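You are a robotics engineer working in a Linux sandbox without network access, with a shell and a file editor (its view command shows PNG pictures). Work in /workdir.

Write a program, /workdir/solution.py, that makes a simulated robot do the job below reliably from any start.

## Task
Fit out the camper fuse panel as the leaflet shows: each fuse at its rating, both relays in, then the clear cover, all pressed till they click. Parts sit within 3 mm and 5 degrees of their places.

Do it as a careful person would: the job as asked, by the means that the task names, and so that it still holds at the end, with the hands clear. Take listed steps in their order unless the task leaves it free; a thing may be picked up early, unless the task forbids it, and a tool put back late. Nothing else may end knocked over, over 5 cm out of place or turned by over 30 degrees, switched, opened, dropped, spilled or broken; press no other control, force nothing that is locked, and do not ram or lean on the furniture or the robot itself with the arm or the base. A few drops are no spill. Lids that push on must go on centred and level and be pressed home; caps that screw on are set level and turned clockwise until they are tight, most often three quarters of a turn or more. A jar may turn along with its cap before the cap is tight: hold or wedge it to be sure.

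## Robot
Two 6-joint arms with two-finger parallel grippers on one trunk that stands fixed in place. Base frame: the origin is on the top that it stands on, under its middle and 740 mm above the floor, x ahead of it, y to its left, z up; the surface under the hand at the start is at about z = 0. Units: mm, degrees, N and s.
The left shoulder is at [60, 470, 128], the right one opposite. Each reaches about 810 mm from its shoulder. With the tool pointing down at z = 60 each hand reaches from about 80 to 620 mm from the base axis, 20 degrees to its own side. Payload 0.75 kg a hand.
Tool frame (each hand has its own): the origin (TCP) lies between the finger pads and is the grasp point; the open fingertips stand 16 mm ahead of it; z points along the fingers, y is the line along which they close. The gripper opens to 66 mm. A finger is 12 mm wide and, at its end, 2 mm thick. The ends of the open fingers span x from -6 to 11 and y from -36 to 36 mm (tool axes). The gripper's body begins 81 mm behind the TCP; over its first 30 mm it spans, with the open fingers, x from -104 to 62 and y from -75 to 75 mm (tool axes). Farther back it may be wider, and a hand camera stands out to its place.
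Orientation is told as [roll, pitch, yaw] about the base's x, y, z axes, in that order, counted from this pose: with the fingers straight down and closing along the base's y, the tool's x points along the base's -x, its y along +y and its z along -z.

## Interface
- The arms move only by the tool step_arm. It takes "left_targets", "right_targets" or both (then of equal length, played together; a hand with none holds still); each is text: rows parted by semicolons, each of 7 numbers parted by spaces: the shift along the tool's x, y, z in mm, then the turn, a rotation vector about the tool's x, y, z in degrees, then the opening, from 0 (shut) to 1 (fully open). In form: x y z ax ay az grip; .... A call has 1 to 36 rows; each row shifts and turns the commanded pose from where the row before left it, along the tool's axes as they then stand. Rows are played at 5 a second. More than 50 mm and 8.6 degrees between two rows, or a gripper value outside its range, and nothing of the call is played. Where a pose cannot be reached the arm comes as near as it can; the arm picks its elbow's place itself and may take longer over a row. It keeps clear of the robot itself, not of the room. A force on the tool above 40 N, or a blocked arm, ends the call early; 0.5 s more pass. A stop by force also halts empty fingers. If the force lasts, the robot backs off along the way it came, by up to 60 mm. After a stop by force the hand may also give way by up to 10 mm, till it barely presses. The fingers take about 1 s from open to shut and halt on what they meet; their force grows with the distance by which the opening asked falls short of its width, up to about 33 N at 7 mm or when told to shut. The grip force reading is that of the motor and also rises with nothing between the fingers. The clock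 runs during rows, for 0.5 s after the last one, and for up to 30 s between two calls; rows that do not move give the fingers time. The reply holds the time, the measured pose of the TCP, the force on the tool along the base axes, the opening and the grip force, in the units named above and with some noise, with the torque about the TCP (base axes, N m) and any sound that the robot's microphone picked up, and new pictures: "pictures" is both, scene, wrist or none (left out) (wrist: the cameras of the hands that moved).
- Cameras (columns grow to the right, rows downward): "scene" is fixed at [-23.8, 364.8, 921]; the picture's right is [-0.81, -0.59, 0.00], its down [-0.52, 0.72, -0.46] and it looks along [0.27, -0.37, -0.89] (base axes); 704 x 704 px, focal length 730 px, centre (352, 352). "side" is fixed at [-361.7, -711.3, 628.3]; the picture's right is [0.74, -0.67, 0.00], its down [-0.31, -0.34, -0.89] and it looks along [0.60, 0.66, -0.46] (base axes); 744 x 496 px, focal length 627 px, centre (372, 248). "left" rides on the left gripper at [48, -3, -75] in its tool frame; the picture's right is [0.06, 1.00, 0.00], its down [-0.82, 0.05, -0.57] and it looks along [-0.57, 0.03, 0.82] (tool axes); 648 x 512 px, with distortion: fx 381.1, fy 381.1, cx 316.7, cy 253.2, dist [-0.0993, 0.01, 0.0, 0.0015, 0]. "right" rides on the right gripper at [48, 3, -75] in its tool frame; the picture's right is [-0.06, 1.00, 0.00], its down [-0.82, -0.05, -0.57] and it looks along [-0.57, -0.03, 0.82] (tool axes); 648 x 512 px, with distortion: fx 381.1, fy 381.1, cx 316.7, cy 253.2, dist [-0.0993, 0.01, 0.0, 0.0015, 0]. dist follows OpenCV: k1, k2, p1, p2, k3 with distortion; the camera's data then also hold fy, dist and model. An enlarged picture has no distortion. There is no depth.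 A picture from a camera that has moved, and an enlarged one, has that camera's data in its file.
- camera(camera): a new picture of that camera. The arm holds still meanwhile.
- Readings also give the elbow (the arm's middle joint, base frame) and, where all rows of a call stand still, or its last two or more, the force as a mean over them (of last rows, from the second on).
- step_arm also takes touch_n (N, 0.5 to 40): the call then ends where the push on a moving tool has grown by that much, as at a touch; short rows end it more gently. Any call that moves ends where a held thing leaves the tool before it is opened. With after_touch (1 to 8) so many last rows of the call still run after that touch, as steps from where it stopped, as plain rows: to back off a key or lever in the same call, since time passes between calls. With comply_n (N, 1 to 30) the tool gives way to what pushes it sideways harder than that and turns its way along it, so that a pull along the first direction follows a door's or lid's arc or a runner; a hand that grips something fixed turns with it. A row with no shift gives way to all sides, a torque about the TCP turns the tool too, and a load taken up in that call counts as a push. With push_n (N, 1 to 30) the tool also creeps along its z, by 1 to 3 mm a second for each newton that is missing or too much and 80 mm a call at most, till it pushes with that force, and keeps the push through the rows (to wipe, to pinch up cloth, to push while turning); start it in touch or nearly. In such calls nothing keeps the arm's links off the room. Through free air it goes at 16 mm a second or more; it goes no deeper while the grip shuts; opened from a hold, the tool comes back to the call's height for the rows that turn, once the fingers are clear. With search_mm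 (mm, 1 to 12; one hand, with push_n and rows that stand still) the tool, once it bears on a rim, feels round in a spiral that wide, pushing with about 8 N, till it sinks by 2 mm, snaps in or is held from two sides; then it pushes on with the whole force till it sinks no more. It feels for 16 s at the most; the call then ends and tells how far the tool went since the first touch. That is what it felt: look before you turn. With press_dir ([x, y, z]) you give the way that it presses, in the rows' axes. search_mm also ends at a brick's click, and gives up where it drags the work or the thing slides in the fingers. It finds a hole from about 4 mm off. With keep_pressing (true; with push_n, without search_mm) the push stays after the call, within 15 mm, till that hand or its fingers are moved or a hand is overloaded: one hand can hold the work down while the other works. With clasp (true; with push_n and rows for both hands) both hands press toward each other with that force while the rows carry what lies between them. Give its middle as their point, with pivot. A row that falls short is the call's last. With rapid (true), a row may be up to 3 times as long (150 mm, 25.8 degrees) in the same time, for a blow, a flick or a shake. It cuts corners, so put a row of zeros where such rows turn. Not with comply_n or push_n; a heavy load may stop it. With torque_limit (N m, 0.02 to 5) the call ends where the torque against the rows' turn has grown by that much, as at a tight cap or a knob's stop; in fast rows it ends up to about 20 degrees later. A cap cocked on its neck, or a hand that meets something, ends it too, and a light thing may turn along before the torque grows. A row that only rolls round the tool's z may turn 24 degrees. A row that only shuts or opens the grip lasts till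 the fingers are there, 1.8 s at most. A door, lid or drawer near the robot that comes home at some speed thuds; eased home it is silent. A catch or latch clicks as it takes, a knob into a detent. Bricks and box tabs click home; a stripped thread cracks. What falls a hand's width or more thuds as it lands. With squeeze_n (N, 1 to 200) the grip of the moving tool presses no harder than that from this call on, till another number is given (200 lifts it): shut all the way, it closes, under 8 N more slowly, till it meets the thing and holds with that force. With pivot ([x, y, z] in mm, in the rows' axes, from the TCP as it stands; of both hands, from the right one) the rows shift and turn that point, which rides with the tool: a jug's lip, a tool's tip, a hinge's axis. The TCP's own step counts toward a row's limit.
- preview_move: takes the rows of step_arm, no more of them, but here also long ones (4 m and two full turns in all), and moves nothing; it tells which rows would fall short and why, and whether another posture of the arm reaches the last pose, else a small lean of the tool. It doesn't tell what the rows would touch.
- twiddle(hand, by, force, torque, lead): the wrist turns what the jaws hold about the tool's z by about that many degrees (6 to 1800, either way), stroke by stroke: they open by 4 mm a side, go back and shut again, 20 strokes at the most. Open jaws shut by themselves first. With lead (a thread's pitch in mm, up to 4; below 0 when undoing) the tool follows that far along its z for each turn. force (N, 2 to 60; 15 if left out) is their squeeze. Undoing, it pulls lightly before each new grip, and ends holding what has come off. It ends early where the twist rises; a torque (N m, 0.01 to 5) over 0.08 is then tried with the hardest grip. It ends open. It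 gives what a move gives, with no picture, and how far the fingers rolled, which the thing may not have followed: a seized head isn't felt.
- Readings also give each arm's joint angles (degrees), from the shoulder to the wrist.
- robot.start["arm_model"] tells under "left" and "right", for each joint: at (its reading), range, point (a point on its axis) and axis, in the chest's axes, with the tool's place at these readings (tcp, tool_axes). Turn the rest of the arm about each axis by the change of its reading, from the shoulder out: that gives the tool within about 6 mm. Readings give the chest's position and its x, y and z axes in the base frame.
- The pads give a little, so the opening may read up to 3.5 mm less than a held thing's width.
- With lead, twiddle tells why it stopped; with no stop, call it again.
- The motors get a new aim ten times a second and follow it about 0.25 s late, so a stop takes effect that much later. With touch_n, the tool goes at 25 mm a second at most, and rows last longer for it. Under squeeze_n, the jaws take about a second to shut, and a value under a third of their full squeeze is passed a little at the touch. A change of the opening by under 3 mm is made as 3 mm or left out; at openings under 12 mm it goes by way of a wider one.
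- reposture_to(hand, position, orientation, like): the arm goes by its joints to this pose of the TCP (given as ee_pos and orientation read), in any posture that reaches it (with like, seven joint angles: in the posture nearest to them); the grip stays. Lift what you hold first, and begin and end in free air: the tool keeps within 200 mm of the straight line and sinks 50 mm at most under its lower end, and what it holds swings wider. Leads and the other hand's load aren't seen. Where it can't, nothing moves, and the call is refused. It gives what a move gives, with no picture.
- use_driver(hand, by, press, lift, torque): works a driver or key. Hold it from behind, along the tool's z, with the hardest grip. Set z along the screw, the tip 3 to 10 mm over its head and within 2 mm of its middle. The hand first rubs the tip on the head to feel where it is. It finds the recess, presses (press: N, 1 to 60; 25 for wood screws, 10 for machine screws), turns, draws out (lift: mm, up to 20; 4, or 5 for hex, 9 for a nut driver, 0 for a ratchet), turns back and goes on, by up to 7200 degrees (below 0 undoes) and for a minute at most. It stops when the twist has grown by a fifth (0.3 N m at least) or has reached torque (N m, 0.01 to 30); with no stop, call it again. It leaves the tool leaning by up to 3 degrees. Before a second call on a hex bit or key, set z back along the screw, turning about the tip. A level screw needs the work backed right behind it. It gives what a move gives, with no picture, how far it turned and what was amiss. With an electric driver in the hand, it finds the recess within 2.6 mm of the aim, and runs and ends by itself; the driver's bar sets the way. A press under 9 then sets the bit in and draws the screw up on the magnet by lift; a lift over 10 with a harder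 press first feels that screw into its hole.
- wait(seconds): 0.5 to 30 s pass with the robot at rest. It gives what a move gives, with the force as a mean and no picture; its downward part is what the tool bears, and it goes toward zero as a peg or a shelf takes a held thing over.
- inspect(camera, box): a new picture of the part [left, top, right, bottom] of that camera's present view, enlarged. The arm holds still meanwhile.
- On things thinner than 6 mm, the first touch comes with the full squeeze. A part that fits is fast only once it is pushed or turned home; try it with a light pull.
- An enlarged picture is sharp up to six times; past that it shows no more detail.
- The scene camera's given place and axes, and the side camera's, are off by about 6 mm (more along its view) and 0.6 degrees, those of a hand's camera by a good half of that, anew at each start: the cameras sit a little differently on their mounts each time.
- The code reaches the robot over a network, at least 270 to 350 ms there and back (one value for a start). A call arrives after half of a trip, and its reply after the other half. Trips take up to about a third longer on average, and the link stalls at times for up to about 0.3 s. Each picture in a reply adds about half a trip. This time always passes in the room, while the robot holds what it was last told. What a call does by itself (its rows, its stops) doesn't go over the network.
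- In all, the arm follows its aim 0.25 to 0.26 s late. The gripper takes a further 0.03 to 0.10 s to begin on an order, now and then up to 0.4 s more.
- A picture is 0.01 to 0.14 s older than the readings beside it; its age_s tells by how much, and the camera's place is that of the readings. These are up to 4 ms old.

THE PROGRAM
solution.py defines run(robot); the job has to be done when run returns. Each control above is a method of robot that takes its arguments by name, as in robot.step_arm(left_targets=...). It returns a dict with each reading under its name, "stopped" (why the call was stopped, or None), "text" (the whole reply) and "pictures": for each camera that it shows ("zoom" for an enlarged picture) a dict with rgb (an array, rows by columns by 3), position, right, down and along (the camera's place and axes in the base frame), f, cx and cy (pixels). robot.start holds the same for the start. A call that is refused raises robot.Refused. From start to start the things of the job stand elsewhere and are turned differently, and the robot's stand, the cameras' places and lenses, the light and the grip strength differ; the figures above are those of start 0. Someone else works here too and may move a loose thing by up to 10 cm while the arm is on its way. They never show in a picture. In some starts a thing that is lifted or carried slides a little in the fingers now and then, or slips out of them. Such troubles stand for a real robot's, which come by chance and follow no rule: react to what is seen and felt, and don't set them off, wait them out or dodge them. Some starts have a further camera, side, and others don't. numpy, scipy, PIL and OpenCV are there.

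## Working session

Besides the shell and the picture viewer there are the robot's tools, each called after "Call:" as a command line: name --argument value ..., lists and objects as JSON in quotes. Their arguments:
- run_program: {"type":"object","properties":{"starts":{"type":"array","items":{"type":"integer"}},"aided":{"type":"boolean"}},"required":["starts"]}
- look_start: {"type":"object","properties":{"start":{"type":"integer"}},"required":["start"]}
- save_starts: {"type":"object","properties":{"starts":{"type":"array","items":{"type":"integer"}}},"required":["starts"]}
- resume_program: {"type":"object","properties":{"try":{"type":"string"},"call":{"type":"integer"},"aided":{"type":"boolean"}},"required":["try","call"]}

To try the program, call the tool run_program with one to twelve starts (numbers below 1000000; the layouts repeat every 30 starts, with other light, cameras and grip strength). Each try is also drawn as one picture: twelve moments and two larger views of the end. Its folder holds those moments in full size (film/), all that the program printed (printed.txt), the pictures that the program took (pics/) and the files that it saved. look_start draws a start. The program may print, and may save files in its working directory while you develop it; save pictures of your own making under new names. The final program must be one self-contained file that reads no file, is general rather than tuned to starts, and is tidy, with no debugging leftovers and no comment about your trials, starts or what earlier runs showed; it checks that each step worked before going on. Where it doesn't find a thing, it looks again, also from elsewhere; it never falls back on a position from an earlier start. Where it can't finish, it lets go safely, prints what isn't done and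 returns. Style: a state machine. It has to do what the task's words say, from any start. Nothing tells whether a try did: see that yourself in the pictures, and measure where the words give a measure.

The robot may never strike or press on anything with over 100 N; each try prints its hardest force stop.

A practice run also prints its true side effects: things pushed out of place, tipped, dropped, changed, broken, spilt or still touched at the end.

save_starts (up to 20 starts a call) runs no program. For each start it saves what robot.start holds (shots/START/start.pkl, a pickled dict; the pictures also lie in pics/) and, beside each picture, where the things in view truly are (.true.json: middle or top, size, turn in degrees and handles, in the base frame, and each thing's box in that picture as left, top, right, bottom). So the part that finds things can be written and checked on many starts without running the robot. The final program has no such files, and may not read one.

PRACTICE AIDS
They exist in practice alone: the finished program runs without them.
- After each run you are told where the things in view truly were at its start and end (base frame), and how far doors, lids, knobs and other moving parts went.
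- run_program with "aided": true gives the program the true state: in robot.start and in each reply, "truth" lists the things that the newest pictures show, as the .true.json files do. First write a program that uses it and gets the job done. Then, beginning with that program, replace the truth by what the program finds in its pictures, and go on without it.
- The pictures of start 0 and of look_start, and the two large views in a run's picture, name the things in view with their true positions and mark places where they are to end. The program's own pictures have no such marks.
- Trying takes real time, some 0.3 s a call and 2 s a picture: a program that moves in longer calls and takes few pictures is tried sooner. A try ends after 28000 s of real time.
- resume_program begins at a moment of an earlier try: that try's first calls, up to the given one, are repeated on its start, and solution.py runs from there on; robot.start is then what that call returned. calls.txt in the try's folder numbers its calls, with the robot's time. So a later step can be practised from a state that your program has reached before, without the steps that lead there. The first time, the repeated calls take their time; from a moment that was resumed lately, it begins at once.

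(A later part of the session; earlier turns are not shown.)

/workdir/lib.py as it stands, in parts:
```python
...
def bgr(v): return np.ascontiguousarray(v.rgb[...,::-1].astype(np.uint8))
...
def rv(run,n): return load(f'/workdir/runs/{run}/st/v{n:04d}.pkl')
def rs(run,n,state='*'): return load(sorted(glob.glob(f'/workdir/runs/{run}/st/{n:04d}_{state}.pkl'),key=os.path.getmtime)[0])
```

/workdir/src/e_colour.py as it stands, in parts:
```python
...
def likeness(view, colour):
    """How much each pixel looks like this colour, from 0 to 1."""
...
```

```bash
cd /workdir; cat src/n_job.py dev.py lib.py e.py ed.py mk.sh
```

```text
# ---------------------------------------------------------------------------
# The job, as a state machine: each state is a method that names the next one
# ---------------------------------------------------------------------------
# Overview poses: x, the distance out to the arm's side, and tilt.
SURVEY_POSES = {"left": [(325, 170, 12), (240, 170, 0), (200, 170, -20)],
                "right": [(325, 420, 12), (240, 420, 0), (200, 420, -20),
                          (200, 130, -20), (240, 130, 0), (325, 130, 12)]}
# Views of the panel, as for the left arm: yaw, tilt, where along the panel, distance.
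PANEL_VIEWS = [(0, 20, 20, 230), (60, -15, 60, 220), (-70, 25, 30, 200), (-90, 0, 50, 230)]
AIMS = [(0, 0), (0, 0), (0, 1.2), (0, -1.2), (1.6, 0), (-1.6, 0), (1.4, 1.4), (-1.4, -1.4),
        (1.4, -1.4), (-1.4, 1.4), (0, 2.4), (0, -2.4)]
MOST_VISITS = {"survey": 5, "calibrate": 3, "locate": 14, "plan": 14, "insert": 7, "press": 6}


class Dropped(Exception):
    """The part is no longer in the hand."""


class Job:
    def __init__(self, robot):
        self.robot = robot
        self.arms = [Arm(robot, side) for side in ("left", "right")]
        self.bench = Bench(self.arms)
        self.arm = None
        self.part = self.bench.parts[0]
        self.plan_made = self.grip = self.panel_here = None
        self.views = []
        self.calibrated = False
        self.visits = collections.Counter()

    def run(self, state="start"):
        while state != "done":
            self.visits[state] += 1
            if self.visits[state] > MOST_VISITS.get(state, 20) and state != "finish":
                state = "finish"
            state = self.step(state)
        for part in self.bench.parts:
            if not part.fitted:
                print("Not done:", part.name)

    def step(self, state):
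        try:
            return getattr(self, state)()
        except (Halted, Dropped, self.robot.Refused):
            return "done" if state == "finish" else "recover"

    # --- shared moves ------------------------------------------------------
    def go(self, target):
        """Moves the working arm, and makes sure that what it carries is still there."""
        held = self.part if self.grip else None
        load = apply(self.grip.hold, held.shape.hull) if held else None
        travel(self.arm, target, self.bench.blocks(without=held), load)
        self.check_grip()

    def slide(self, target, step=8.0):
        if self.arm.move(target, step)["stopped"]:
            raise Halted
        self.check_grip()

    def check_grip(self):
        if self.grip and self.arm.width < self.grip.width - 6:
            raise Dropped

    def park(self):
        self.go(tool_pose((300, self.arm.linkage.shoulder[1], 280), 0))

    def use(self, arm):
        if self.arm not in (None, arm):
            self.park()
        self.arm = arm

    def go_to_view(self, point, distance, yaws=range(0, 360, 30)):
        """Brings a hand's camera to look at a point; tells whether one could."""
        def poses(arm):
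            return [aimed(arm, point, distance + more, yaw, tilt)
                    for yaw in yaws for tilt in (0, 15, -15, 30) for more in (0, -25)]
        found = nearest_pose(self.arms, self.arm, poses, self.bench.blocks(), 66, 12)
        if found:
            self.use(found[0])
            self.arm.opening = FULL_OPENING
            self.go(found[1])
        return found is not None

    def sight_panel(self, view, guesses):
        """Notes how this hand's camera sees the panel; gives the pose seen, or None."""
        tracks = [track_panel(view, guess, 18, (8, 8, 8, 30, 30, 30)) for guess in guesses]
        tracks = [track for track in tracks if track and len(track[1]) >= 6]
        if not tracks:
            return None
        pose, _, firmness = max(tracks, key=lambda track: len(track[1]))
        view.arm.sightings.append(sighting(view, pose, firmness))
        return pose

    def measure_hold(self):
        """Sees how the part sits between the fingers."""
        arm, part = self.arm, self.part
        hold = find_held(arm, part.colour, part.shape, self.grip.hold)
        if hold is not None:
            self.grip = Grip(hold, self.grip.width, spare=9)
        return hold is not None

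    def let_go(self):
        arm = self.arm
        arm.relax()
        self.part.pose = arm.pose @ self.grip.hold
        opening, self.grip = self.grip.opening, None
        arm.grip(opening, 3)
        self.slide(arm.pose @ shift(z=-STAND_OFF))

    # --- states ------------------------------------------------------------
    def start(self):
        for self.arm in reversed(self.arms):
            self.slide(shift(x=-25, z=max(0, 270 - self.arm.pose[2, 3])) @ self.arm.pose, 25)
            if self.arm is not self.arms[0]:
                self.park()
        return "survey"

    def survey(self):
        """Takes pictures that together show the whole bench."""
        self.views = []
        for arm in sorted(self.arms, key=lambda arm: arm is not self.arm):
            self.use(arm)
            arm.opening = FULL_OPENING
            outward = np.sign(arm.linkage.shoulder[1])
            sway = 25 * (self.visits["survey"] % 3 - 1)
            for x, y, tilt in SURVEY_POSES[arm.side]:
                self.go(tool_pose((x, outward * y + sway, 315), 0, tilt))
                self.views.append(arm.look())
        return "read" if self.calibrated else "calibrate"

    def calibrate(self):
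        """Finds the panel, and learns from views of it what each arm's readings are off by."""
        bench = self.bench
        for arm in self.arms:
            own = [view for view in self.views if view.arm is arm]
            arm.bench_colour, arm.sightings = bench_colour(own), []
            arm.find_fingers(own)
        for view in self.views:
            view.arm.place_view(view)
        seen = None
        for view in reversed(self.views):
            if seen is None:
                seen = self.sight_panel(view, panel_guesses(view))
        if seen is None:
            return "survey"
        bench.panel = calibrate(self.arms, flat(*seen[:2, 3], yaw_of(seen)))
        bench.find_leaflet([view.arm.place_view(view) for view in self.views])
        for arm in sorted(self.arms, key=lambda arm: arm is not self.arm):
            self.use(arm)
            outward = np.sign(arm.linkage.shoulder[1])
            for yaw, tilt, along, distance in PANEL_VIEWS:
                poses = [aimed(arm, apply(bench.panel, (0, outward * (along + more), DECK_Z)),
                               distance, outward * yaw, tilt) for more in (0, 40, 80, 120)]
                poses = [pose for pose in poses if awkwardness(arm, pose) < np.inf
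                         and bench.blocks().room_for(pose, hand_points(66)) > 25]
                if not poses:
                    continue
                self.go(poses[0])
                self.views.append(arm.look())
                steps = (0, -22, 22) if len(arm.sightings) < 3 else (0,)
                if self.sight_panel(self.views[-1], [bench.panel @ shift(x, y) for x in steps
                                                     for y in steps]) is not None:
                    bench.panel = calibrate(self.arms, bench.panel)
        for arm in self.arms:
            arm.sightings = []
        for view in self.views:
            self.sight_panel(view.arm.place_view(view), [bench.panel])
        bench.panel = calibrate(self.arms, bench.panel)
        self.calibrated = all(len(arm.sightings) >= 2 for arm in self.arms)
        return "read" if self.calibrated else "survey"

    def read(self):
        self.bench.read([view.arm.place_view(view) for view in self.views])
        self.views = []
        return "locate"

    def locate(self):
        """Looks closely at the part that is next."""
        part, shape = self.part, self.part.shape
        if part.pose is None:
            return "survey"
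        centre, quality = shape.centre(part.pose), 0.0
        if shape is COVER:
            if self.go_to_view(centre, 290, [yaw_of(part.pose) + turn for turn in
                                             (0, 180, 25, -25, 155, 205)]):
                pose, quality = find_cover(self.arm.look(), level(shape, part.pose), 35)
        elif self.go_to_view(centre, 170):
            pose, quality = find_part(self.arm.look(centre, 48), part.colour, shape, centre, 28,
                                      self.bench.support)
        if quality > 0.4:
            part.pose, part.rough = pose, False
            return "plan"
        part.rough = True
        part.pose = shape.placed(np.eye(4), part.other_places.pop(0)) if part.other_places else None
        return "locate"

    def plan(self):
        self.plan_made = Planner(self.bench, self.arms, self.arm, self.part).plan()
        return "pick" if self.plan_made else "survey" if self.visits["survey"] < 2 else "finish"

    def pick(self):
        part, shape, grip = self.part, self.part.shape, self.plan_made.grip
        self.use(self.plan_made.arm)
        arm = self.arm
        arm.opening = grip.opening
        self.go(grip.tool(part.pose) @ shift(z=-STAND_OFF))
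        pose = find_again(arm, part.colour, shape, part.pose)
        if pose is None:
            return "locate"
        change, part.pose = twist(inv(part.pose) @ pose), pose
        if norm(change[:3]) > 8 or norm(change[3:]) > 12:
            return "locate"
        tool = grip.tool(pose)
        self.slide(tool @ shift(z=-22))
        self.slide(tool, 4)
        if arm.settle(tool) < 4:
            hold = inv(arm.pose) @ pose
            arm.grip(0, 6, squeeze_n=14 if shape is COVER else 200)
            if abs(arm.width - grip.width + 1) < 4:
                self.grip = Grip(centred(shape, hold), grip.width, spare=9)
                if self.measure_hold():
                    self.slide(shift(z=STAND_OFF) @ arm.pose, 5)
                    return "carry"
        self.grip = None
        arm.grip(grip.opening, 3)
        self.slide(arm.pose @ shift(z=-STAND_OFF))
        return "locate"

    def carry(self):
        """Brings the part over its place, and sees whether it has slid on the way."""
        plan = self.plan_made
        self.measure_hold()
        self.go(shift(z=30) @ self.grip.tool(plan.target))
        self.measure_hold()
        planner = Planner(self.bench, self.arms, self.arm, self.part)
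        if planner.strain(self.arm, self.grip, shift(z=2) @ plan.target) == np.inf:
            return "put_aside"
        return "insert" if plan.final else "set_down"

    def put_aside(self):
        """Plans to set the part down wherever the present grip allows."""
        self.part.pose = self.arm.pose @ self.grip.hold
        planner = Planner(self.bench, self.arms, self.arm, self.part)
        self.plan_made = planner.by_station([(0.0, self.arm, self.grip)], Plan())
        if self.plan_made is None:
            return "insert"
        self.go(shift(z=30) @ self.grip.tool(self.plan_made.target))
        self.measure_hold()
        return "set_down"

    def set_down(self):
        part, rest = self.part, self.plan_made.target
        foot = apply(inv(rest), part.shape.centre(rest) * [1, 1, 0])
        descent = Descent(self.arm, self.grip.tool(rest), apply(self.grip.hold, foot))
        descent.touch()
        descent.bear(3)
        self.let_go()
        part.pose, part.other_places = rest, []
        return "locate"

    def insert(self):
        """Feels the part into its socket, far enough for it to stand by itself."""
        arm, part, shape = self.arm, self.part, self.part.shape
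        view = arm.look().without(arm.pose @ self.grip.hold, shape.all_points)
        track = track_panel(view, self.bench.panel, 5, (1, 1, 1, 3, 3, 3))
        seat = (track[0] if track else self.bench.panel) @ part.seat
        seat = max((seat @ twin for twin in shape.twins),
                   key=lambda pose: np.trace((inv(pose) @ arm.pose @ self.grip.hold)[:3, :3]))
        for number, aim in enumerate(AIMS):
            if number:
                self.measure_hold()
            entry = shift(*aim, shape.travel) @ seat
            descent = Descent(arm, self.grip.tool(entry),
                              apply(self.grip.hold, (0, 0, -shape.pin_length)))
            descent.touch()
            for force in (4, 7, 10, 12, 14, 14):
                if not descent.bear(force) or descent.height < -5.5:
                    break
                if force > 10 and descent.height > -1:
                    break
            self.check_grip()
            if descent.height < -3:
                self.let_go()
                return "press"
            self.slide(shift(z=12) @ descent.target, 3)
        return "put_aside"

    def press(self):
        """Presses the part home with the tips of the shut fingers."""
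        part, shape = self.part, self.part.shape
        seat = self.bench.panel @ part.seat
        blocks = self.bench.blocks(without=part)
        home = []
        for along in (0, 75, -75) if shape is COVER else (0,):
            top = apply(seat, (0, along, shape.high[2]))
            poses = [tool_pose(top, yaw_of(seat) + yaw, tilt) @ shift(*-FINGERTIP)
                     for yaw in (90, -90) for tilt in (0, 10, -10, 20, -20)]
            found = nearest_pose(self.arms, self.arm, lambda arm: [shift(z=30) @ pose for pose in poses],
                                 blocks, 0, 0)
            if found is None:
                return "finish"
            self.use(found[0])
            self.arm.opening = 0
            self.go(found[1])
            self.arm.grip(0, 2)
            proud = np.clip(part.pose[2, 3] - seat[2, 3], 1, shape.travel)
            descent = Descent(self.arm, shift(z=proud - 30) @ found[1], FINGERTIP)
            descent.touch()
            for force in (8, 14, 18, 21, 24, 27, 30):
                if not descent.bear(force) or (descent.clicked and force > 14):
                    break
            home.append(abs(descent.height + proud) < 1.8)
            self.arm.relax()
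            self.slide(found[1])
        if not all(home):
            return "press" if self.visits["press"] % 2 else "locate"
        part.pose, part.fitted = seat, True
        return "next_part"

    def next_part(self):
        self.visits.clear()
        self.part = next((part for part in self.bench.parts if not part.fitted), None)
        return "locate" if self.part else "finish"

    def recover(self):
        """After a stop or a drop: up and away, then on from what is seen."""
        arm = self.arm
        if self.grip and arm.width < self.grip.width - 6:
            self.grip = None
        arm.move(shift(z=45) @ arm.pose)
        return "carry" if self.grip else "survey"

    def finish(self):
        if self.grip and self.put_aside() == "set_down":
            self.set_down()
        self.arm.opening = FULL_OPENING
        self.park()
        return "done"


def run(robot):
    Job(robot).run()


# ======== development only ========
import pickle,os,sys,types,time,glob,json
np.set_printoptions(suppress=True,precision=2,linewidth=200)
_m=types.ModuleType('sol'); sys.modules['sol']=_m
for _n,_c in list(globals().items()):
    if isinstance(_c,type) and _n in('View','Arm','Linkage','Bench','Part','Grip','Plan','Job','Blocks','Descent','Shape'): _c.__module__='sol'; setattr(_m,_n,_c)
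SHAPES=dict(FUSE=FUSE,RELAY=RELAY,COVER=COVER,FUSE_HOLDER=FUSE_HOLDER,RELAY_HOLDER=RELAY_HOLDER)
class Spy:
    def __init__(s,r,n=0): s.r,s.n,s.start,s.Refused,s.t,s.truth=r,n,r.start,r.Refused,0,{}
    def __getattr__(s,k):
        f=getattr(s.r,k)
        def g(**kw):
            s.n+=1
            try: x=f(**kw)
            except s.Refused as e: print('   !!REFUSED',k,e); raise
            s.t=x.get('t',s.t)
            for t in x.get('truth',[]) or []: s.truth.setdefault(t['name'],[]).append((s.n,t))
            ex=[l for l in x['text'].split('\n') if l and not l.startswith(('t:','left_','right_','left j','right j','chest','pict','stops so far')) ]
            if ex and k=='step_arm': print('   !!',s.n,[e[:230] for e in ex])
            return x
        return g
class Pk(pickle.Pickler):
    def persistent_id(s,o):
        if isinstance(o,Spy): return 'robot'
        if isinstance(o,Shape): return [k for k,v in SHAPES.items() if v is o][0]
    def reducer_override(s,o):
        if isinstance(o,View):
            d=dict(o.__dict__); d['rgb']=cv2.imencode('.png',o.rgb.astype(np.uint8))[1]; d['grey']=None; d['hidden']=np.packbits(o.hidden)
            return _mkview,(),d,None,None,_setview
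        return NotImplemented
def _mkview(): return View.__new__(View)
def _setview(v,d):
    v.__dict__.update(d); v.rgb=cv2.imdecode(d['rgb'],1).astype(np.float32); v.grey=v.rgb.mean(2); v.hidden=np.unpackbits(d['hidden'])[:v.grey.size].reshape(v.grey.shape)
for _f in(_mkview,_setview): _f.__module__='sol'; setattr(_m,_f.__name__,_f)
def save(o,f):
    with open(f,'wb') as h: Pk(h).dump(o)
def load(f,robot=None):
    class U(pickle.Unpickler):
        def persistent_load(s,k): return robot if k=='robot' else SHAPES[k]
    return U(open(f,'rb')).load()
def light(a):
    b=copy.copy(a); b.optics=None; b.sightings=[]; b.reply={k:v for k,v in a.reply.items() if k not in('pictures','truth')}; return b
SPY=None
def watch(name,fmt):
    f=globals()[name]
    def g(*a,**k):
        r=f(*a,**k); print('    ',name,fmt(r,*a,**k)); return r
    globals()[name]=g
def install(robot):
    global SPY
    SPY=robot; os.makedirs('st',exist_ok=True)
    step=Job.step
    def mystep(s,state):
        for a in s.arms: a.reply={k:v for k,v in a.reply.items() if k not in('pictures','truth')}
        save((s,state),f'st/{SPY.n:04d}_{state}.pkl')
        print(f'[{SPY.n}] t={SPY.t:.0f} {state} {s.part.name if s.part else ""} {s.arm.side if s.arm else ""}',flush=True)
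        t0=time.process_time()
        try: r=getattr(s,state)()
        except (Halted,Dropped,s.robot.Refused) as e:
            import traceback; print('   EXC',type(e).__name__,[f'{x.name}:{x.lineno}' for x in traceback.extract_tb(e.__traceback__)][1:],s.arm.pose[:3,3],s.arm.width)
            class J: 
                robot=s.robot
            def boom(): raise e
            setattr(s,state,boom)
            try: r=step(s,state)
            finally: delattr(s,state)
        if state=='plan' and s.plan_made:
            p=s.plan_made; sg=lambda T:int(round(lean_of(T)*np.sign(-T[2,0]+1e-6)))
            print('     plan',p.arm.side,sg(p.grip.tool(s.part.pose)),'>',sg(p.grip.tool(p.target)),'open',p.grip.opening,'cost %.1f'%p.cost,'final' if p.final else ('station',p.target[:3,3],p.target[2,:3]),'cpu %.1f'%(time.process_time()-t0))
        if state=='calibrate' and s.bench.panel is not None:
            print('     panel',twist(s.bench.panel))
            for a in s.arms: print('     ',a.side,len(a.sightings),a.offsets,a.mount,a.mount_prior[1][3]<1,'resid',np.array([twist(inv(s.bench.panel)@a.true_pose(q)@a.camera@seen) for q,seen,w in a.sightings]).std(0))
        if state=='read':
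            b=s.bench; print('     leaflet',None if b.leaflet is None else twist(b.leaflet@shift(96.5))[2:5],'holders',[twist(p)[2:5] for _,p in b.holders],[(p.colour,None if p.pose is None else p.pose[:2,3].round(),len(p.other_places)) for p in b.parts if not p.fitted])
        return r
    Job.step=mystep
    look=Arm.look
    def mylook(s,*a,**k):
        v=look(s,*a,**k); v.n=SPY.n; w=copy.copy(v); w.arm=light(s); save(w,f'st/v{SPY.n:04d}.pkl'); return v
    Arm.look=mylook
    watch('find_part',lambda r,v,*a:f'v{v.n} q={r[1]:.2f} {a[1].centre(r[0])} up {r[0][2,:3]} moved {a[1].centre(r[0])-a[2]}')
    watch('find_cover',lambda r,v,g,*a:f'v{v.n} q={r[1]:.2f} {twist(r[0])} moved {twist(inv(g)@r[0])}')
    watch('find_again',lambda r,arm,c,sh,p:f'v{SPY.n} q={LASTQ[0]:.2f} '+('None' if r is None else str(twist(inv(p)@r))))
    watch('find_held',lambda r,arm,c,sh,p:f'v{SPY.n} q={LASTQ[0]:.2f} w={arm.width} '+('None' if r is None else str(twist(inv(p)@r))))
    fp=fit_part
    def myfit(*a,**k):
        r=fp(*a,**k); LASTQ[0]=r[1]; return r
    globals()['fit_part']=myfit
    tp=track_panel
    def mytp(v,g,reach,sigma):
        r=tp(v,g,reach,sigma)
        if reach<10: print('     panel here',f'v{v.n}',None if r is None else (len(r[1]),twist(inv(g)@r[0])))
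        return r
    globals()['track_panel']=mytp
    touch,bear=Descent.touch,Descent.bear
    def mytouch(s,*a):
        n=SPY.n; touch(s,*a); print('     touch',SPY.n-n,s.offset,'F',s.arm.force,'rot',rotvec(s.arm.pose@inv(s.target)))
    def mybear(s,f,*a):
        r=bear(s,f,*a); print(f'       F{f} {s.offset} {s.arm.force}'); return r
    Descent.touch,Descent.bear=mytouch,mybear
LASTQ=[0]
def resume(robot,run,n,state=None):
    f=sorted(glob.glob(f'/workdir/runs/{run}/st/{n:04d}_{state or "*"}.pkl'),key=os.path.getmtime)[0]
    spy=Spy(robot,n); install(spy); job,state=load(f,spy); return job,state
def run(robot):
    spy=Spy(robot); install(spy); Job(spy).run()
import glob,pickle,json,os,sys,time
for _f in sorted(glob.glob('/workdir/src/[a-y]_*.py')): exec(compile(open(_f).read(),_f,'exec'))
from show import mosaic
np.set_printoptions(suppress=True,precision=2,linewidth=170)
def start(i): return pickle.load(open(f'/workdir/shots/{i}/start.pkl','rb'))
def truth(i):
    T={}
    for f in glob.glob(f'/workdir/shots/{i}/pics/*.true.json'):
        for t in json.load(open(f))['things']: T[(t['name'],tuple(t['centre']))]=t
    return list(T.values())
def loadpic(f):
    p={k:(np.array(v) if isinstance(v,list) else v) for k,v in json.load(open(f[:-4]+'.json')).items()}; p['rgb']=cv2.imread(f)[...,::-1].copy(); return p
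def bgr(v): return np.ascontiguousarray(v.rgb[...,::-1].astype(np.uint8))
def drawpts(im,uv,c=(0,0,255),r=1):
    for p in np.reshape(uv,(-1,2)):
        if abs(p).max()<5000: cv2.circle(im,tuple(int(x) for x in np.rint(p*16)),r*16,c,-1,cv2.LINE_AA,4)
PAN={0:(350,-50),1:(400,-100),2:(350,-50),3:(350,-100),4:(350,-100),5:(350,-150),6:(350,-100),7:(400,-100),8:(400,-150),9:(400,-100),10:(350,0),11:(400,-50),12:(400,-50),13:(400,-50),14:(400,-50),15:(350,-50),16:(400,-50),17:(400,0),18:(400,-100),19:(350,-50),20:(400,0),21:(400,-50),22:(400,-50),23:(400,-150),24:(400,-100),25:(400,-50),26:(400,0),27:(400,0),28:(400,-100),29:(400,-50)}
def views(run):
    out=[]
    for d in pickle.load(open(f'/workdir/runs/{run}/views.pkl','rb')):
        v=View.__new__(View); v.__dict__.update(d); v.rgb=v.rgb.astype(np.float32); v.grey=v.rgb.mean(2); out.append(v)
    return out
def state(run): return pickle.load(open(f'/workdir/runs/{run}/state.pkl','rb'))
R15=['015_start2','015_start9','015_start22','015_start57','015_start48']
def cviews(run):
    V=views(run); S=state(run)
    for h in('left','right','scene'):
        vs=[v for v in V if v.side==h]
        if vs and not hasattr(vs[0],'bench'):
            w=bench_colour([v for v in vs if v.tag in('high','cal','scene')])
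            for v in vs: v.bench=w
    for v in V:
        if v.side!='scene':
            a=Arm.__new__(Arm); a.__dict__.update(S[0][v.side]); a.linkage=Linkage.__new__(Linkage); a.linkage.__dict__.update(S[0][v.side]['linkage']); a.bench_colour=v.bench; a.place_view(v)
    return V
PAL=dict(wood=(90,90,60),brown=(20,60,110),clear=(200,160,120),grey=(220,220,220),red=(0,0,255),orange=(0,140,255),yellow=(0,255,255),green=(0,255,0),blue=(255,0,0),purple=(255,0,200))
def classes(v):
    im=np.zeros(v.rgb.shape,np.uint8)
    for c,p in PAL.items(): im[likeness(v,c)>.5]=p
    return im
def drawshape(v,shape,P,im=None,k=1):
    im=bgr(v) if im is None else im
    drawpts(im,v.pixels(P,shape_outline(shape.boxes,v,P,1.5)[0]),(0,0,255),1)
    for p in shape.pins: cv2.polylines(im,[cv2.convexHull(v.pixels(P,corners(*p)).astype(np.int32))],True,(255,0,0))
    if shape.mark is not None: cv2.polylines(im,[v.pixels(P,shape.mark).astype(np.int32)],True,(0,255,0))
    return im

class FakeRobot:
    def __init__(s,i): s.start=start(i)
def truebench(i):
    r=FakeRobot(i); A=[Arm(r,h) for h in('left','right')]; B=Bench(A); T=truth(i); B.panel=flat(*PAN[i],0)
    g=lambda n:[t for t in T if n in t['name']]
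    t=g('leaflet')[0]; B.leaflet=flat(*t['centre'][:2],t['yaw']+90)@shift(-96.5)
    B.holders=[(sh,flat(*t['centre'][:2],t['yaw']+90)) for n,sh in(('fuse holder',FUSE_HOLDER),('relay holder',RELAY_HOLDER)) for t in g(n)]
    rel=g('cube')
    for p in B.parts+[B.spare]:
        p.rough=False
        if p.shape is FUSE: t=g(p.colour)[0]; p.pose=flat(*t['centre'][:2],t['yaw']+90,20)
        elif p.shape is COVER: t=g('cover')[0]; p.pose=flat(*t['centre'][:2],t['yaw']+90)
        else:
            t=rel.pop(0); p.pose=shift(*t['centre'])@flat(0,0,t['yaw']+90)@(frame((-90,0,0)) if t['tilt'] else np.eye(4))@shift(z=-7)
    B.wood=np.ones((len(MAP_X),len(MAP_Y)))
    return A,B

# ---- dev pickles offline
_src=open('/workdir/dev.py').read(); exec(compile(_src,'dev.py','exec'))
def rv(run,n): return load(f'/workdir/runs/{run}/st/v{n:04d}.pkl')
def rs(run,n,state='*'): return load(sorted(glob.glob(f'/workdir/runs/{run}/st/{n:04d}_{state}.pkl'),key=os.path.getmtime)[0])
def run(robot):
    job,state=resume(robot,'017_start2',115,'insert'); arm=job.arm; part=job.part; shape=part.shape
    view = arm.look().without(arm.pose @ job.grip.hold, shape.all_points)
    seat=track_panel(view, job.bench.panel, 5, (1, 1, 1, 3, 3, 3))[0]@part.seat
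    seat = max((seat @ twin for twin in shape.twins), key=lambda pose: np.trace((inv(pose) @ arm.pose @ job.grip.hold)[:3, :3]))
    def tip(): return apply(arm.pose@job.grip.hold,(0,0,-12.7))-seat[:3,3]
    for aim in ((0,0),(0,1),(2,1),(-2,1),(0,-1),(0,3),(2,3),(-2,-1),(-2,3),(2,-1)):
        T=job.grip.tool(shift(*aim,12.7)@seat); print('AIM',aim)
        D=Descent(arm,T,apply(job.grip.hold,(0,0,-12.7))); D.touch(2); t=arm.reply['t']
        d=arm.command[:3,:3].T@-UP
        r=arm.send([],3,push_n=10,search_mm=3,press_dir=[float(x) for x in d]); print('  tip',tip(),r['left_mean force'],'dt %.1f'%(r['t']-t),'rot',rotvec(arm.pose@inv(T))); 
        job.measure_hold(); print('  tip',tip())
        arm.move(shift(z=22)@T,4)
import re
def sub(f,a,b):
    f='src/'+f if not f.endswith('dev.py') else f
    s=open(f).read(); assert s.count(a)==1,(f,a[:60],s.count(a)); open(f,'w').write(s.replace(a,b))
def setdef(f,name,new):
    """replace a def (function or method) by name"""
    f='src/'+f; s=open(f).read()
    m=list(re.finditer(r'^( *)def '+name+r'\(',s,re.M)); assert len(m)==1,(name,len(m)); m=m[0]
    ind=m.group(1); rest=s[m.end():]
    e=re.search(r'\n+(?= {0,%d}[^ \n])'%len(ind),rest)
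    end=m.end()+(e.start() if e else len(rest.rstrip('\n')))
    open(f,'w').write(s[:m.start()]+new.strip('\n')+s[end:])
cat src/[a-y]_*.py dev.py ${1:-e.py} > solution.py
```

View /workdir/start0/pics/000_scene.png

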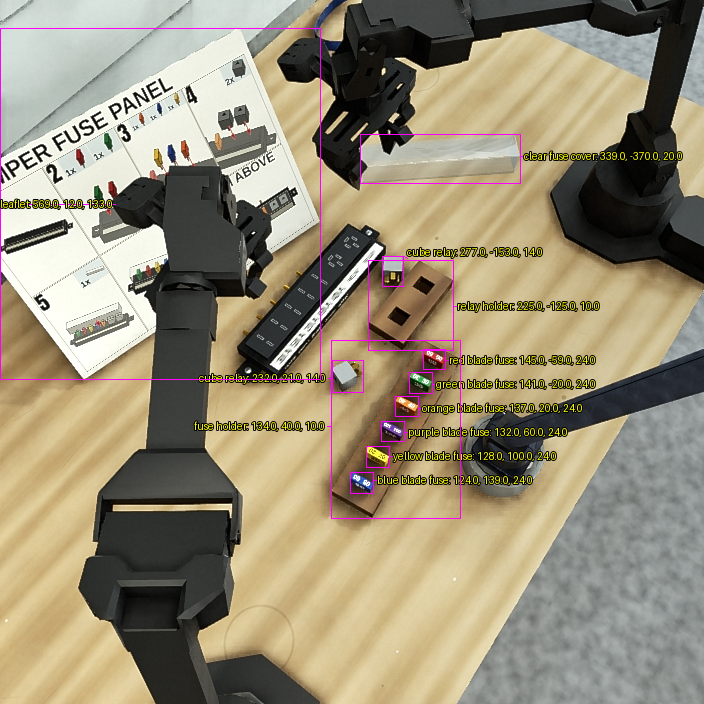

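```bash
cd /workdir; ls runs; ls runs/017_start2 | head; cat runs/017_start2/calls.txt | sed -n '110,135p' | cut -c1-200; ls runs/022*/; cat runs/022*/printed.txt | cut -c1-260 | head -70
```

```text
003_start5
004_start5
005_start5
006_start10
006_start15
006_start27
007_start15
008_start15
009_start15
010_start15
011_start15
012_start15
013_start15
014_start15
015_start2
015_start22
015_start48
015_start57
015_start9
016_start15
017_start15
017_start2
018_start2
019_start2
020_start2
021_start2
022_start2
calls.txt
film
film.png
pics
printed.txt
solution.py
st
110 211.9 s step_arm
111 212.2 s inspect
112 215.1 s step_arm
113 215.4 s inspect
114 219.6 s step_arm
115 219.9 s inspect
116 220.4 s camera
117 222.3 s step_arm
118 223.4 s step_arm
119 224.7 s step_arm
120 225.8 s step_arm
121 227.0 s step_arm
122 228.2 s step_arm
123 229.6 s step_arm
124 231.0 s step_arm
125 232.4 s step_arm
126 233.8 s step_arm
127 235.8 s step_arm
128 236.1 s inspect
129 237.5 s step_arm
130 238.7 s step_arm
131 239.9 s step_arm
132 241.1 s step_arm
133 242.3 s step_arm
134 243.5 s step_arm
135 244.9 s step_arm
calls.txt
film
film.png
pics
printed.txt
solution.py
st
     panel here v116 (14, array([ 0.04, -0.12,  0.01,  0.07, -0.31,  0.02]))
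AIM (0, 0)
     touch 9 [ 0.39 -0.18  1.06] F [  9.6 -11.9  12.3] rot [-0.38  0.    0.16]
   !! 126 ['the left tool went since the first touch: [-0.3, 2.3, -7.5]', 'stopped in row 3 (left hand): it sank and bears again, or is held from two sides; the commanded pose is now the measured one']
  tip [ 0.52  1.9  -6.46] [1.32, -0.9, 10.6] dt 7.2 rot [-1.19 -0.88  0.11]
     find_held v127 q=0.92 w=28.2 [-0.69  0.38 -0.14 -0.11 -0.07  0.93]
  tip [ 0.31  1.7  -5.52]
AIM (0, 1)
     touch 6 [-0.45  0.77  0.09] F [ 2.4 -4.8  5. ] rot [-0.07  0.09 -0.26]
   !! 135 ['the left tool went since the first touch: [-0.1, -0.6, -5.6]']
  tip [ 0.03  0.86 -8.34] [-1.06, 1.15, 11.47] dt 17.6 rot [-0.37 -0.59 -0.57]
     find_held v136 q=0.93 w=28.2 [ 1.71 -0.94  0.58  0.16  0.42  0.94]
  tip [ 0.41  1.66 -7.38]
AIM (2, 1)
     touch 3 [ 0.22 -1.71  1.49] F [ 10.1 -16.3   1.8] rot [-0.72 -0.25 -0.06]
   !! 141 ['the left tool went since the first touch: [-3.1, 4.1, -6.7]', 'stopped in row 3 (left hand): it sank and bears again, or is held from two sides; the commanded pose is now the measured one']
  tip [ 0.68  1.3  -5.2 ] [4.09, -5.9, 10.0] dt 9.9 rot [-3.66 -2.3  -0.08]
     find_held v142 q=0.93 w=28.2 [ 0.7   0.69  0.19 -0.13  0.09  0.28]
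  tip [ 0.39  1.56 -4.95]
AIM (-2, 1)
     touch 17 [0.56 0.47 1.42] F [  7.4 -10.3   2.3] rot [-2.06 -1.43  0.07]
   !! 161 ['the left tool went since the first touch: [-0.5, -1.5, -2.9]']
  tip [ 0.31 -0.37 -8.12] [1.17, 1.13, 10.91] dt 18.4 rot [-3.61 -3.08 -0.11]
     find_held v162 q=0.90 w=28.2 [ 4.69 -0.54  0.45  0.12  1.07  0.86]
  tip [ 0.53  1.78 -7.33]
AIM (0, -1)
     touch 3 [-6.62 -2.12  8.56] F [-1.  -0.2 -3.5] rot [-0.77  0.32 -0.16]
   !! 167 ['the left tool went since the first touch: [0.8, -2.5, -1.8]']
  tip [ -1.27 -11.43  -0.78] [1.01, -1.48, 10.63] dt 18.6 rot [-4.45 -2.1   0.4 ]
     find_held v168 q=0.93 w=28.2 [ 6.83  1.89  0.35 -0.21  1.51  1.71]
  tip [-1.95 -8.28  0.77]
AIM (0, 3)
     touch 2 [-1.84  5.77 -5.24] F [-1.6  0.6 -5.6] rot [ 0.53  0.32 -0.38]
   !! 172 ['the left tool went since the first touch: [4.9, -2.8, -0.8]']
  tip [  7.59  -0.23 -14.14] [-1.74, 2.25, 10.15] dt 19.4 rot [-1.66 -0.62 -2.93]
     find_held v173 q=0.84 w=28.2 [52.83 -2.3   1.95  0.29  2.2   6.98]
  tip [ 8.76 12.38 -2.46]
   !! 174 ['stopped in row 3 (left hand): the force on the tool passed its limit at 43 N (the readings are from after the stop); the commanded pose is now the measured one']
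AIM (2, 3)
     touch 18 [ 0.62 -1.82 11.42] F [ 1.7 -0.3  1.3] rot [ 1.47 -0.83  0.93]
   !! 193 ['the left tool went since the first touch: [0.5, -2.9, -6.5]', 'stopped in row 3 (left hand): it sank and bears again, or is held from two sides; the commanded pose is now the measured one']
  tip [ 3.75 -3.5  -6.38] [-1.53, 0.8, 10.03] dt 11.0 rot [ 0.5  -0.16  0.41]
     find_held v194 q=0.00 w=28.2 None
  tip [ 3.75 -3.5  -6.38]
AIM (-2, -1)
     touch 10 [-0.35  0.52 -0.36] F [0.5 0.1 1.9] rot [ 1.97 -0.38  0.85]
   !! 206 ['the left tool went since the first touch: [0.4, -4.0, -3.5]']
  tip [ -1.85  -5.99 -10.88] [-0.83, 0.75, 11.03] dt 18.0 rot [ 0.87 -0.1   1.18]
     find_held v207 q=0.00 w=27.8 None
  tip [ -1.85  -5.99 -10.88]
AIM (-2, 3)
     touch 2 [  0.48  -1.59 -10.94] F [ 1.3 -2.1  3.9] rot [0.1  0.62 0.38]
   !! 211 ['the left tool went since the first touch: [-1.5, 0.6, -0.3]']
  tip [ -2.17   0.7  -11.06] [0.79, 0.18, 11.15] dt 17.4 rot [-1.8   0.51  0.92]
     find_held v212 q=0.00 w=27.8 None
  tip [ -2.17   0.7  -11.06]
AIM (2, -1)
     touch 1 [ -3.85   5.31 -10.94] F [ 1.  -3.4  6.9] rot [1.32 1.95 0.77]
   !! 215 ['the left tool went since the first touch: [0.3, 3.0, -0.4]']
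  tip [ -2.16   7.36 -11.37] [0.29, -0.97, 11.48] dt 17.4 rot [ 1.38  2.37 -4.36]
     find_held v216 q=0.00 w=27.8 None
  tip [ -2.16   7.36 -11.37]
```

```bash
cd /workdir; grep -n -A60 '^\[605\]' runs/017_start2/printed.txt | cut -c1-200 | head -70; cat show.py; cat > t22.py <<'E'
from lib import *
job,_=rs('017_start2',608) if 0 else (None,None)
ims=[]
for n in (607,611,613,648):
    try: v=rv('017_start2',n)
    except Exception as e: print(n,e); continue
    ims+= [cv2.resize(bgr(v),(400,400)),cv2.resize(cv2.cvtColor((likeness(v,'grey')*255).astype(np.uint8)//(1+v.hidden),cv2.COLOR_GRAY2BGR),(400,400))]
cv2.imwrite('v/a.png',np.vstack([np.hstack(ims[0::2]),np.hstack(ims[1::2])]))
E
python t22.py; ls runs/017_start2/st | grep -E '^v?06[0-7]' | tr '\n' ' '
```

```text
315:[605] t=963 next_part 40 A fuse right
316:[605] t=963 locate first relay right
317-     find_part v607 q=0.81 [ 99.88 -78.57  11.58] up [-0.01 -1.   -0.  ] moved [ 4.88 -1.07 -6.42]
318-[607] t=966 plan first relay right
319-     plan right 45 > -45 open 42 cost 4.0 ('station', array([140., -40.,  11.]), array([0., 0., 1.])) cpu 1.1
320-[607] t=966 pick first relay right
321-     find_again v611 q=0.00 None
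322-[611] t=986 locate first relay right
323-     find_part v613 q=0.00 [ 63.64 -82.5   27.06] up [0. 1. 0.] moved [-36.23  -3.93  15.48]
324-[613] t=995 locate first relay right
325-     find_part v615 q=0.35 [331.45 -97.9   32.5 ] up [ 0. -0.  1.] moved [-18.55  12.1   14.5 ]
326-[615] t=1002 locate first relay right
327-     find_part v617 q=0.53 [ 331.94 -120.09   34.  ] up [1. 0. 0.] moved [-18.06  32.41  16.  ]
328-[617] t=1005 plan first relay right
329-     plan right 0 > 0 open 40 cost 6.8 ('station', array([ 150.83, -113.75,   14.  ]), array([1., 0., 0.])) cpu 0.7
330-[617] t=1005 pick first relay right
331-     find_again v619 q=0.20 None
332-[619] t=1009 locate first relay right
333-     find_part v621 q=0.27 [324.02 -91.63  34.  ] up [ 0. -1. -0.] moved [-7.91 28.46  0.  ]
334-[621] t=1011 locate first relay right
335-     find_part v623 q=0.00 [206.57 196.15  35.74] up [0. 1. 0.] moved [-8.43  8.65 17.74]
336-[623] t=1018 locate first relay right
337-[623] t=1018 survey first relay right
338-[642] t=1056 read first relay left
339-     leaflet [  3.   588.87 -24.95] holders [array([159. , 207.5, 165. ]), array([   0.,  220., -125.])] [('grey', array([118., -22.]), 3), ('grey', array([ 350., -110.]), 3), ('clear', array([ 35
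340-[642] t=1056 locate first relay left
341-     find_part v644 q=0.73 [120.54 -22.17  14.  ] up [ 0. -1.  0.] moved [ 3.04  0.33 -4.  ]
342-[644] t=1063 plan first relay left
343-     plan right 45 > -45 open 42 cost 4.7 ('station', array([140., -80.,  11.]), array([0., 0., 1.])) cpu 1.0
344-[644] t=1063 pick first relay left
345-     find_again v648 q=0.00 None
346-[648] t=1081 locate first relay right
347-     find_part v650 q=0.58 [119.67 -23.17  14.  ] up [ 0. -1. -0.] moved [-0.87 -0.99 -0.  ]
348-[650] t=1085 plan first relay right
349-     plan right 45 > -45 open 42 cost 4.3 ('station', array([140., -80.,  11.]), array([0., 0., 1.])) cpu 1.0
350-[650] t=1085 pick first relay right
351-     find_again v652 q=0.00 None
352-[652] t=1090 locate first relay right
353-     find_part v654 q=0.61 [120.06 -23.14  14.  ] up [-0. -1. -0.] moved [ 0.39  0.03 -0.  ]
354-[654] t=1094 plan first relay right
355-     plan right 45 > -45 open 42 cost 4.3 ('station', array([140., -80.,  11.]), array([0., 0., 1.])) cpu 1.0
356-[654] t=1094 pick first relay right
357-     find_again v656 q=0.09 None
358-[656] t=1099 locate first relay right
359-     find_part v658 q=0.60 [119.7  -23.09  14.  ] up [-0. -1. -0.] moved [-0.36  0.05  0.  ]
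360-[658] t=1102 plan first relay right
361-     plan right 45 > -45 open 42 cost 4.3 ('station', array([140., -80.,  11.]), array([0., 0., 1.])) cpu 1.1
362-[658] t=1102 pick first relay right
363-     find_again v660 q=0.00 None
364-[660] t=1107 locate first relay right
365-     find_part v662 q=0.49 [120.2  -23.23  14.  ] up [-0. -1. -0.] moved [ 0.5  -0.14 -0.  ]
366-[662] t=1111 plan first relay right
367-     plan right 45 > -45 open 42 cost 4.3 ('station', array([140., -80.,  11.]), array([0., 0., 1.])) cpu 1.1
368-[662] t=1111 pick first relay right
369-     find_again v664 q=0.00 None
370-[664] t=1116 locate first relay right
371-     find_part v666 q=0.60 [119.66 -23.1   14.  ] up [-0. -1. -0.] moved [-0.55  0.13  0.  ]
372-[666] t=1120 plan first relay right
373-     plan right 45 > -45 open 42 cost 4.3 ('station', array([140., -80.,  11.]), array([0., 0., 1.])) cpu 1.1
374-[666] t=1120 pick first relay right
375-     find_again v668 q=0.08 None
376-[668] t=1125 locate first relay right
import sys,cv2,numpy as np
def mosaic(ims,cols,out,w=None,labels=None):
    ims=[cv2.imread(i) if isinstance(i,str) else i for i in ims]
    if w: ims=[cv2.resize(i,None,fx=w/max(i.shape[:2]),fy=w/max(i.shape[:2]),interpolation=cv2.INTER_AREA) for i in ims]
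    H=max(i.shape[0] for i in ims);W=max(i.shape[1] for i in ims)
    rows=(len(ims)+cols-1)//cols
    M=np.zeros((rows*H,cols*W,3),np.uint8)
    for k,i in enumerate(ims):
        M[k//cols*H:k//cols*H+i.shape[0],k%cols*W:k%cols*W+i.shape[1]]=i
        if labels: cv2.putText(M,str(labels[k]),(k%cols*W+4,k//cols*H+16),0,.55,(0,0,255),2)
    cv2.imwrite(out,M)
if __name__=='__main__':
    mosaic(sys.argv[3:],int(sys.argv[1]),'v/a.png',int(sys.argv[2]) or None,[f.split('/')[-1][:-4] for f in sys.argv[3:]])
0605_locate.pkl 0605_next_part.pkl 0607_pick.pkl 0607_plan.pkl 0611_locate.pkl 0613_locate.pkl 0615_locate.pkl 0617_pick.pkl 0617_plan.pkl 0619_locate.pkl 0621_locate.pkl 0623_locate.pkl 0623_survey.pkl 0642_locate.pkl 0642_read.pkl 0644_pick.pkl 0644_plan.pkl 0648_locate.pkl 0650_pick.pkl 0650_plan.pkl 0652_locate.pkl 0654_pick.pkl 0654_plan.pkl 0656_locate.pkl 0658_pick.pkl 0658_plan.pkl 0660_locate.pkl 0662_pick.pkl 0662_plan.pkl 0664_locate.pkl 0666_pick.pkl 0666_plan.pkl 0668_locate.pkl 0670_pick.pkl 0670_plan.pkl 0672_finish.pkl v0607.pkl v0611.pkl v0613.pkl v0615.pkl v0617.pkl v0619.pkl v0621.pkl v0623.pkl v0625.pkl v0627.pkl v0629.pkl v0631.pkl v0633.pkl v0635.pkl v0638.pkl v0640.pkl v0642.pkl v0644.pkl v0648.pkl v0650.pkl v0652.pkl v0654.pkl v0656.pkl v0658.pkl v0660.pkl v0662.pkl v0664.pkl v0666.pkl v0668.pkl v0670.pkl v0672.pkl 
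```

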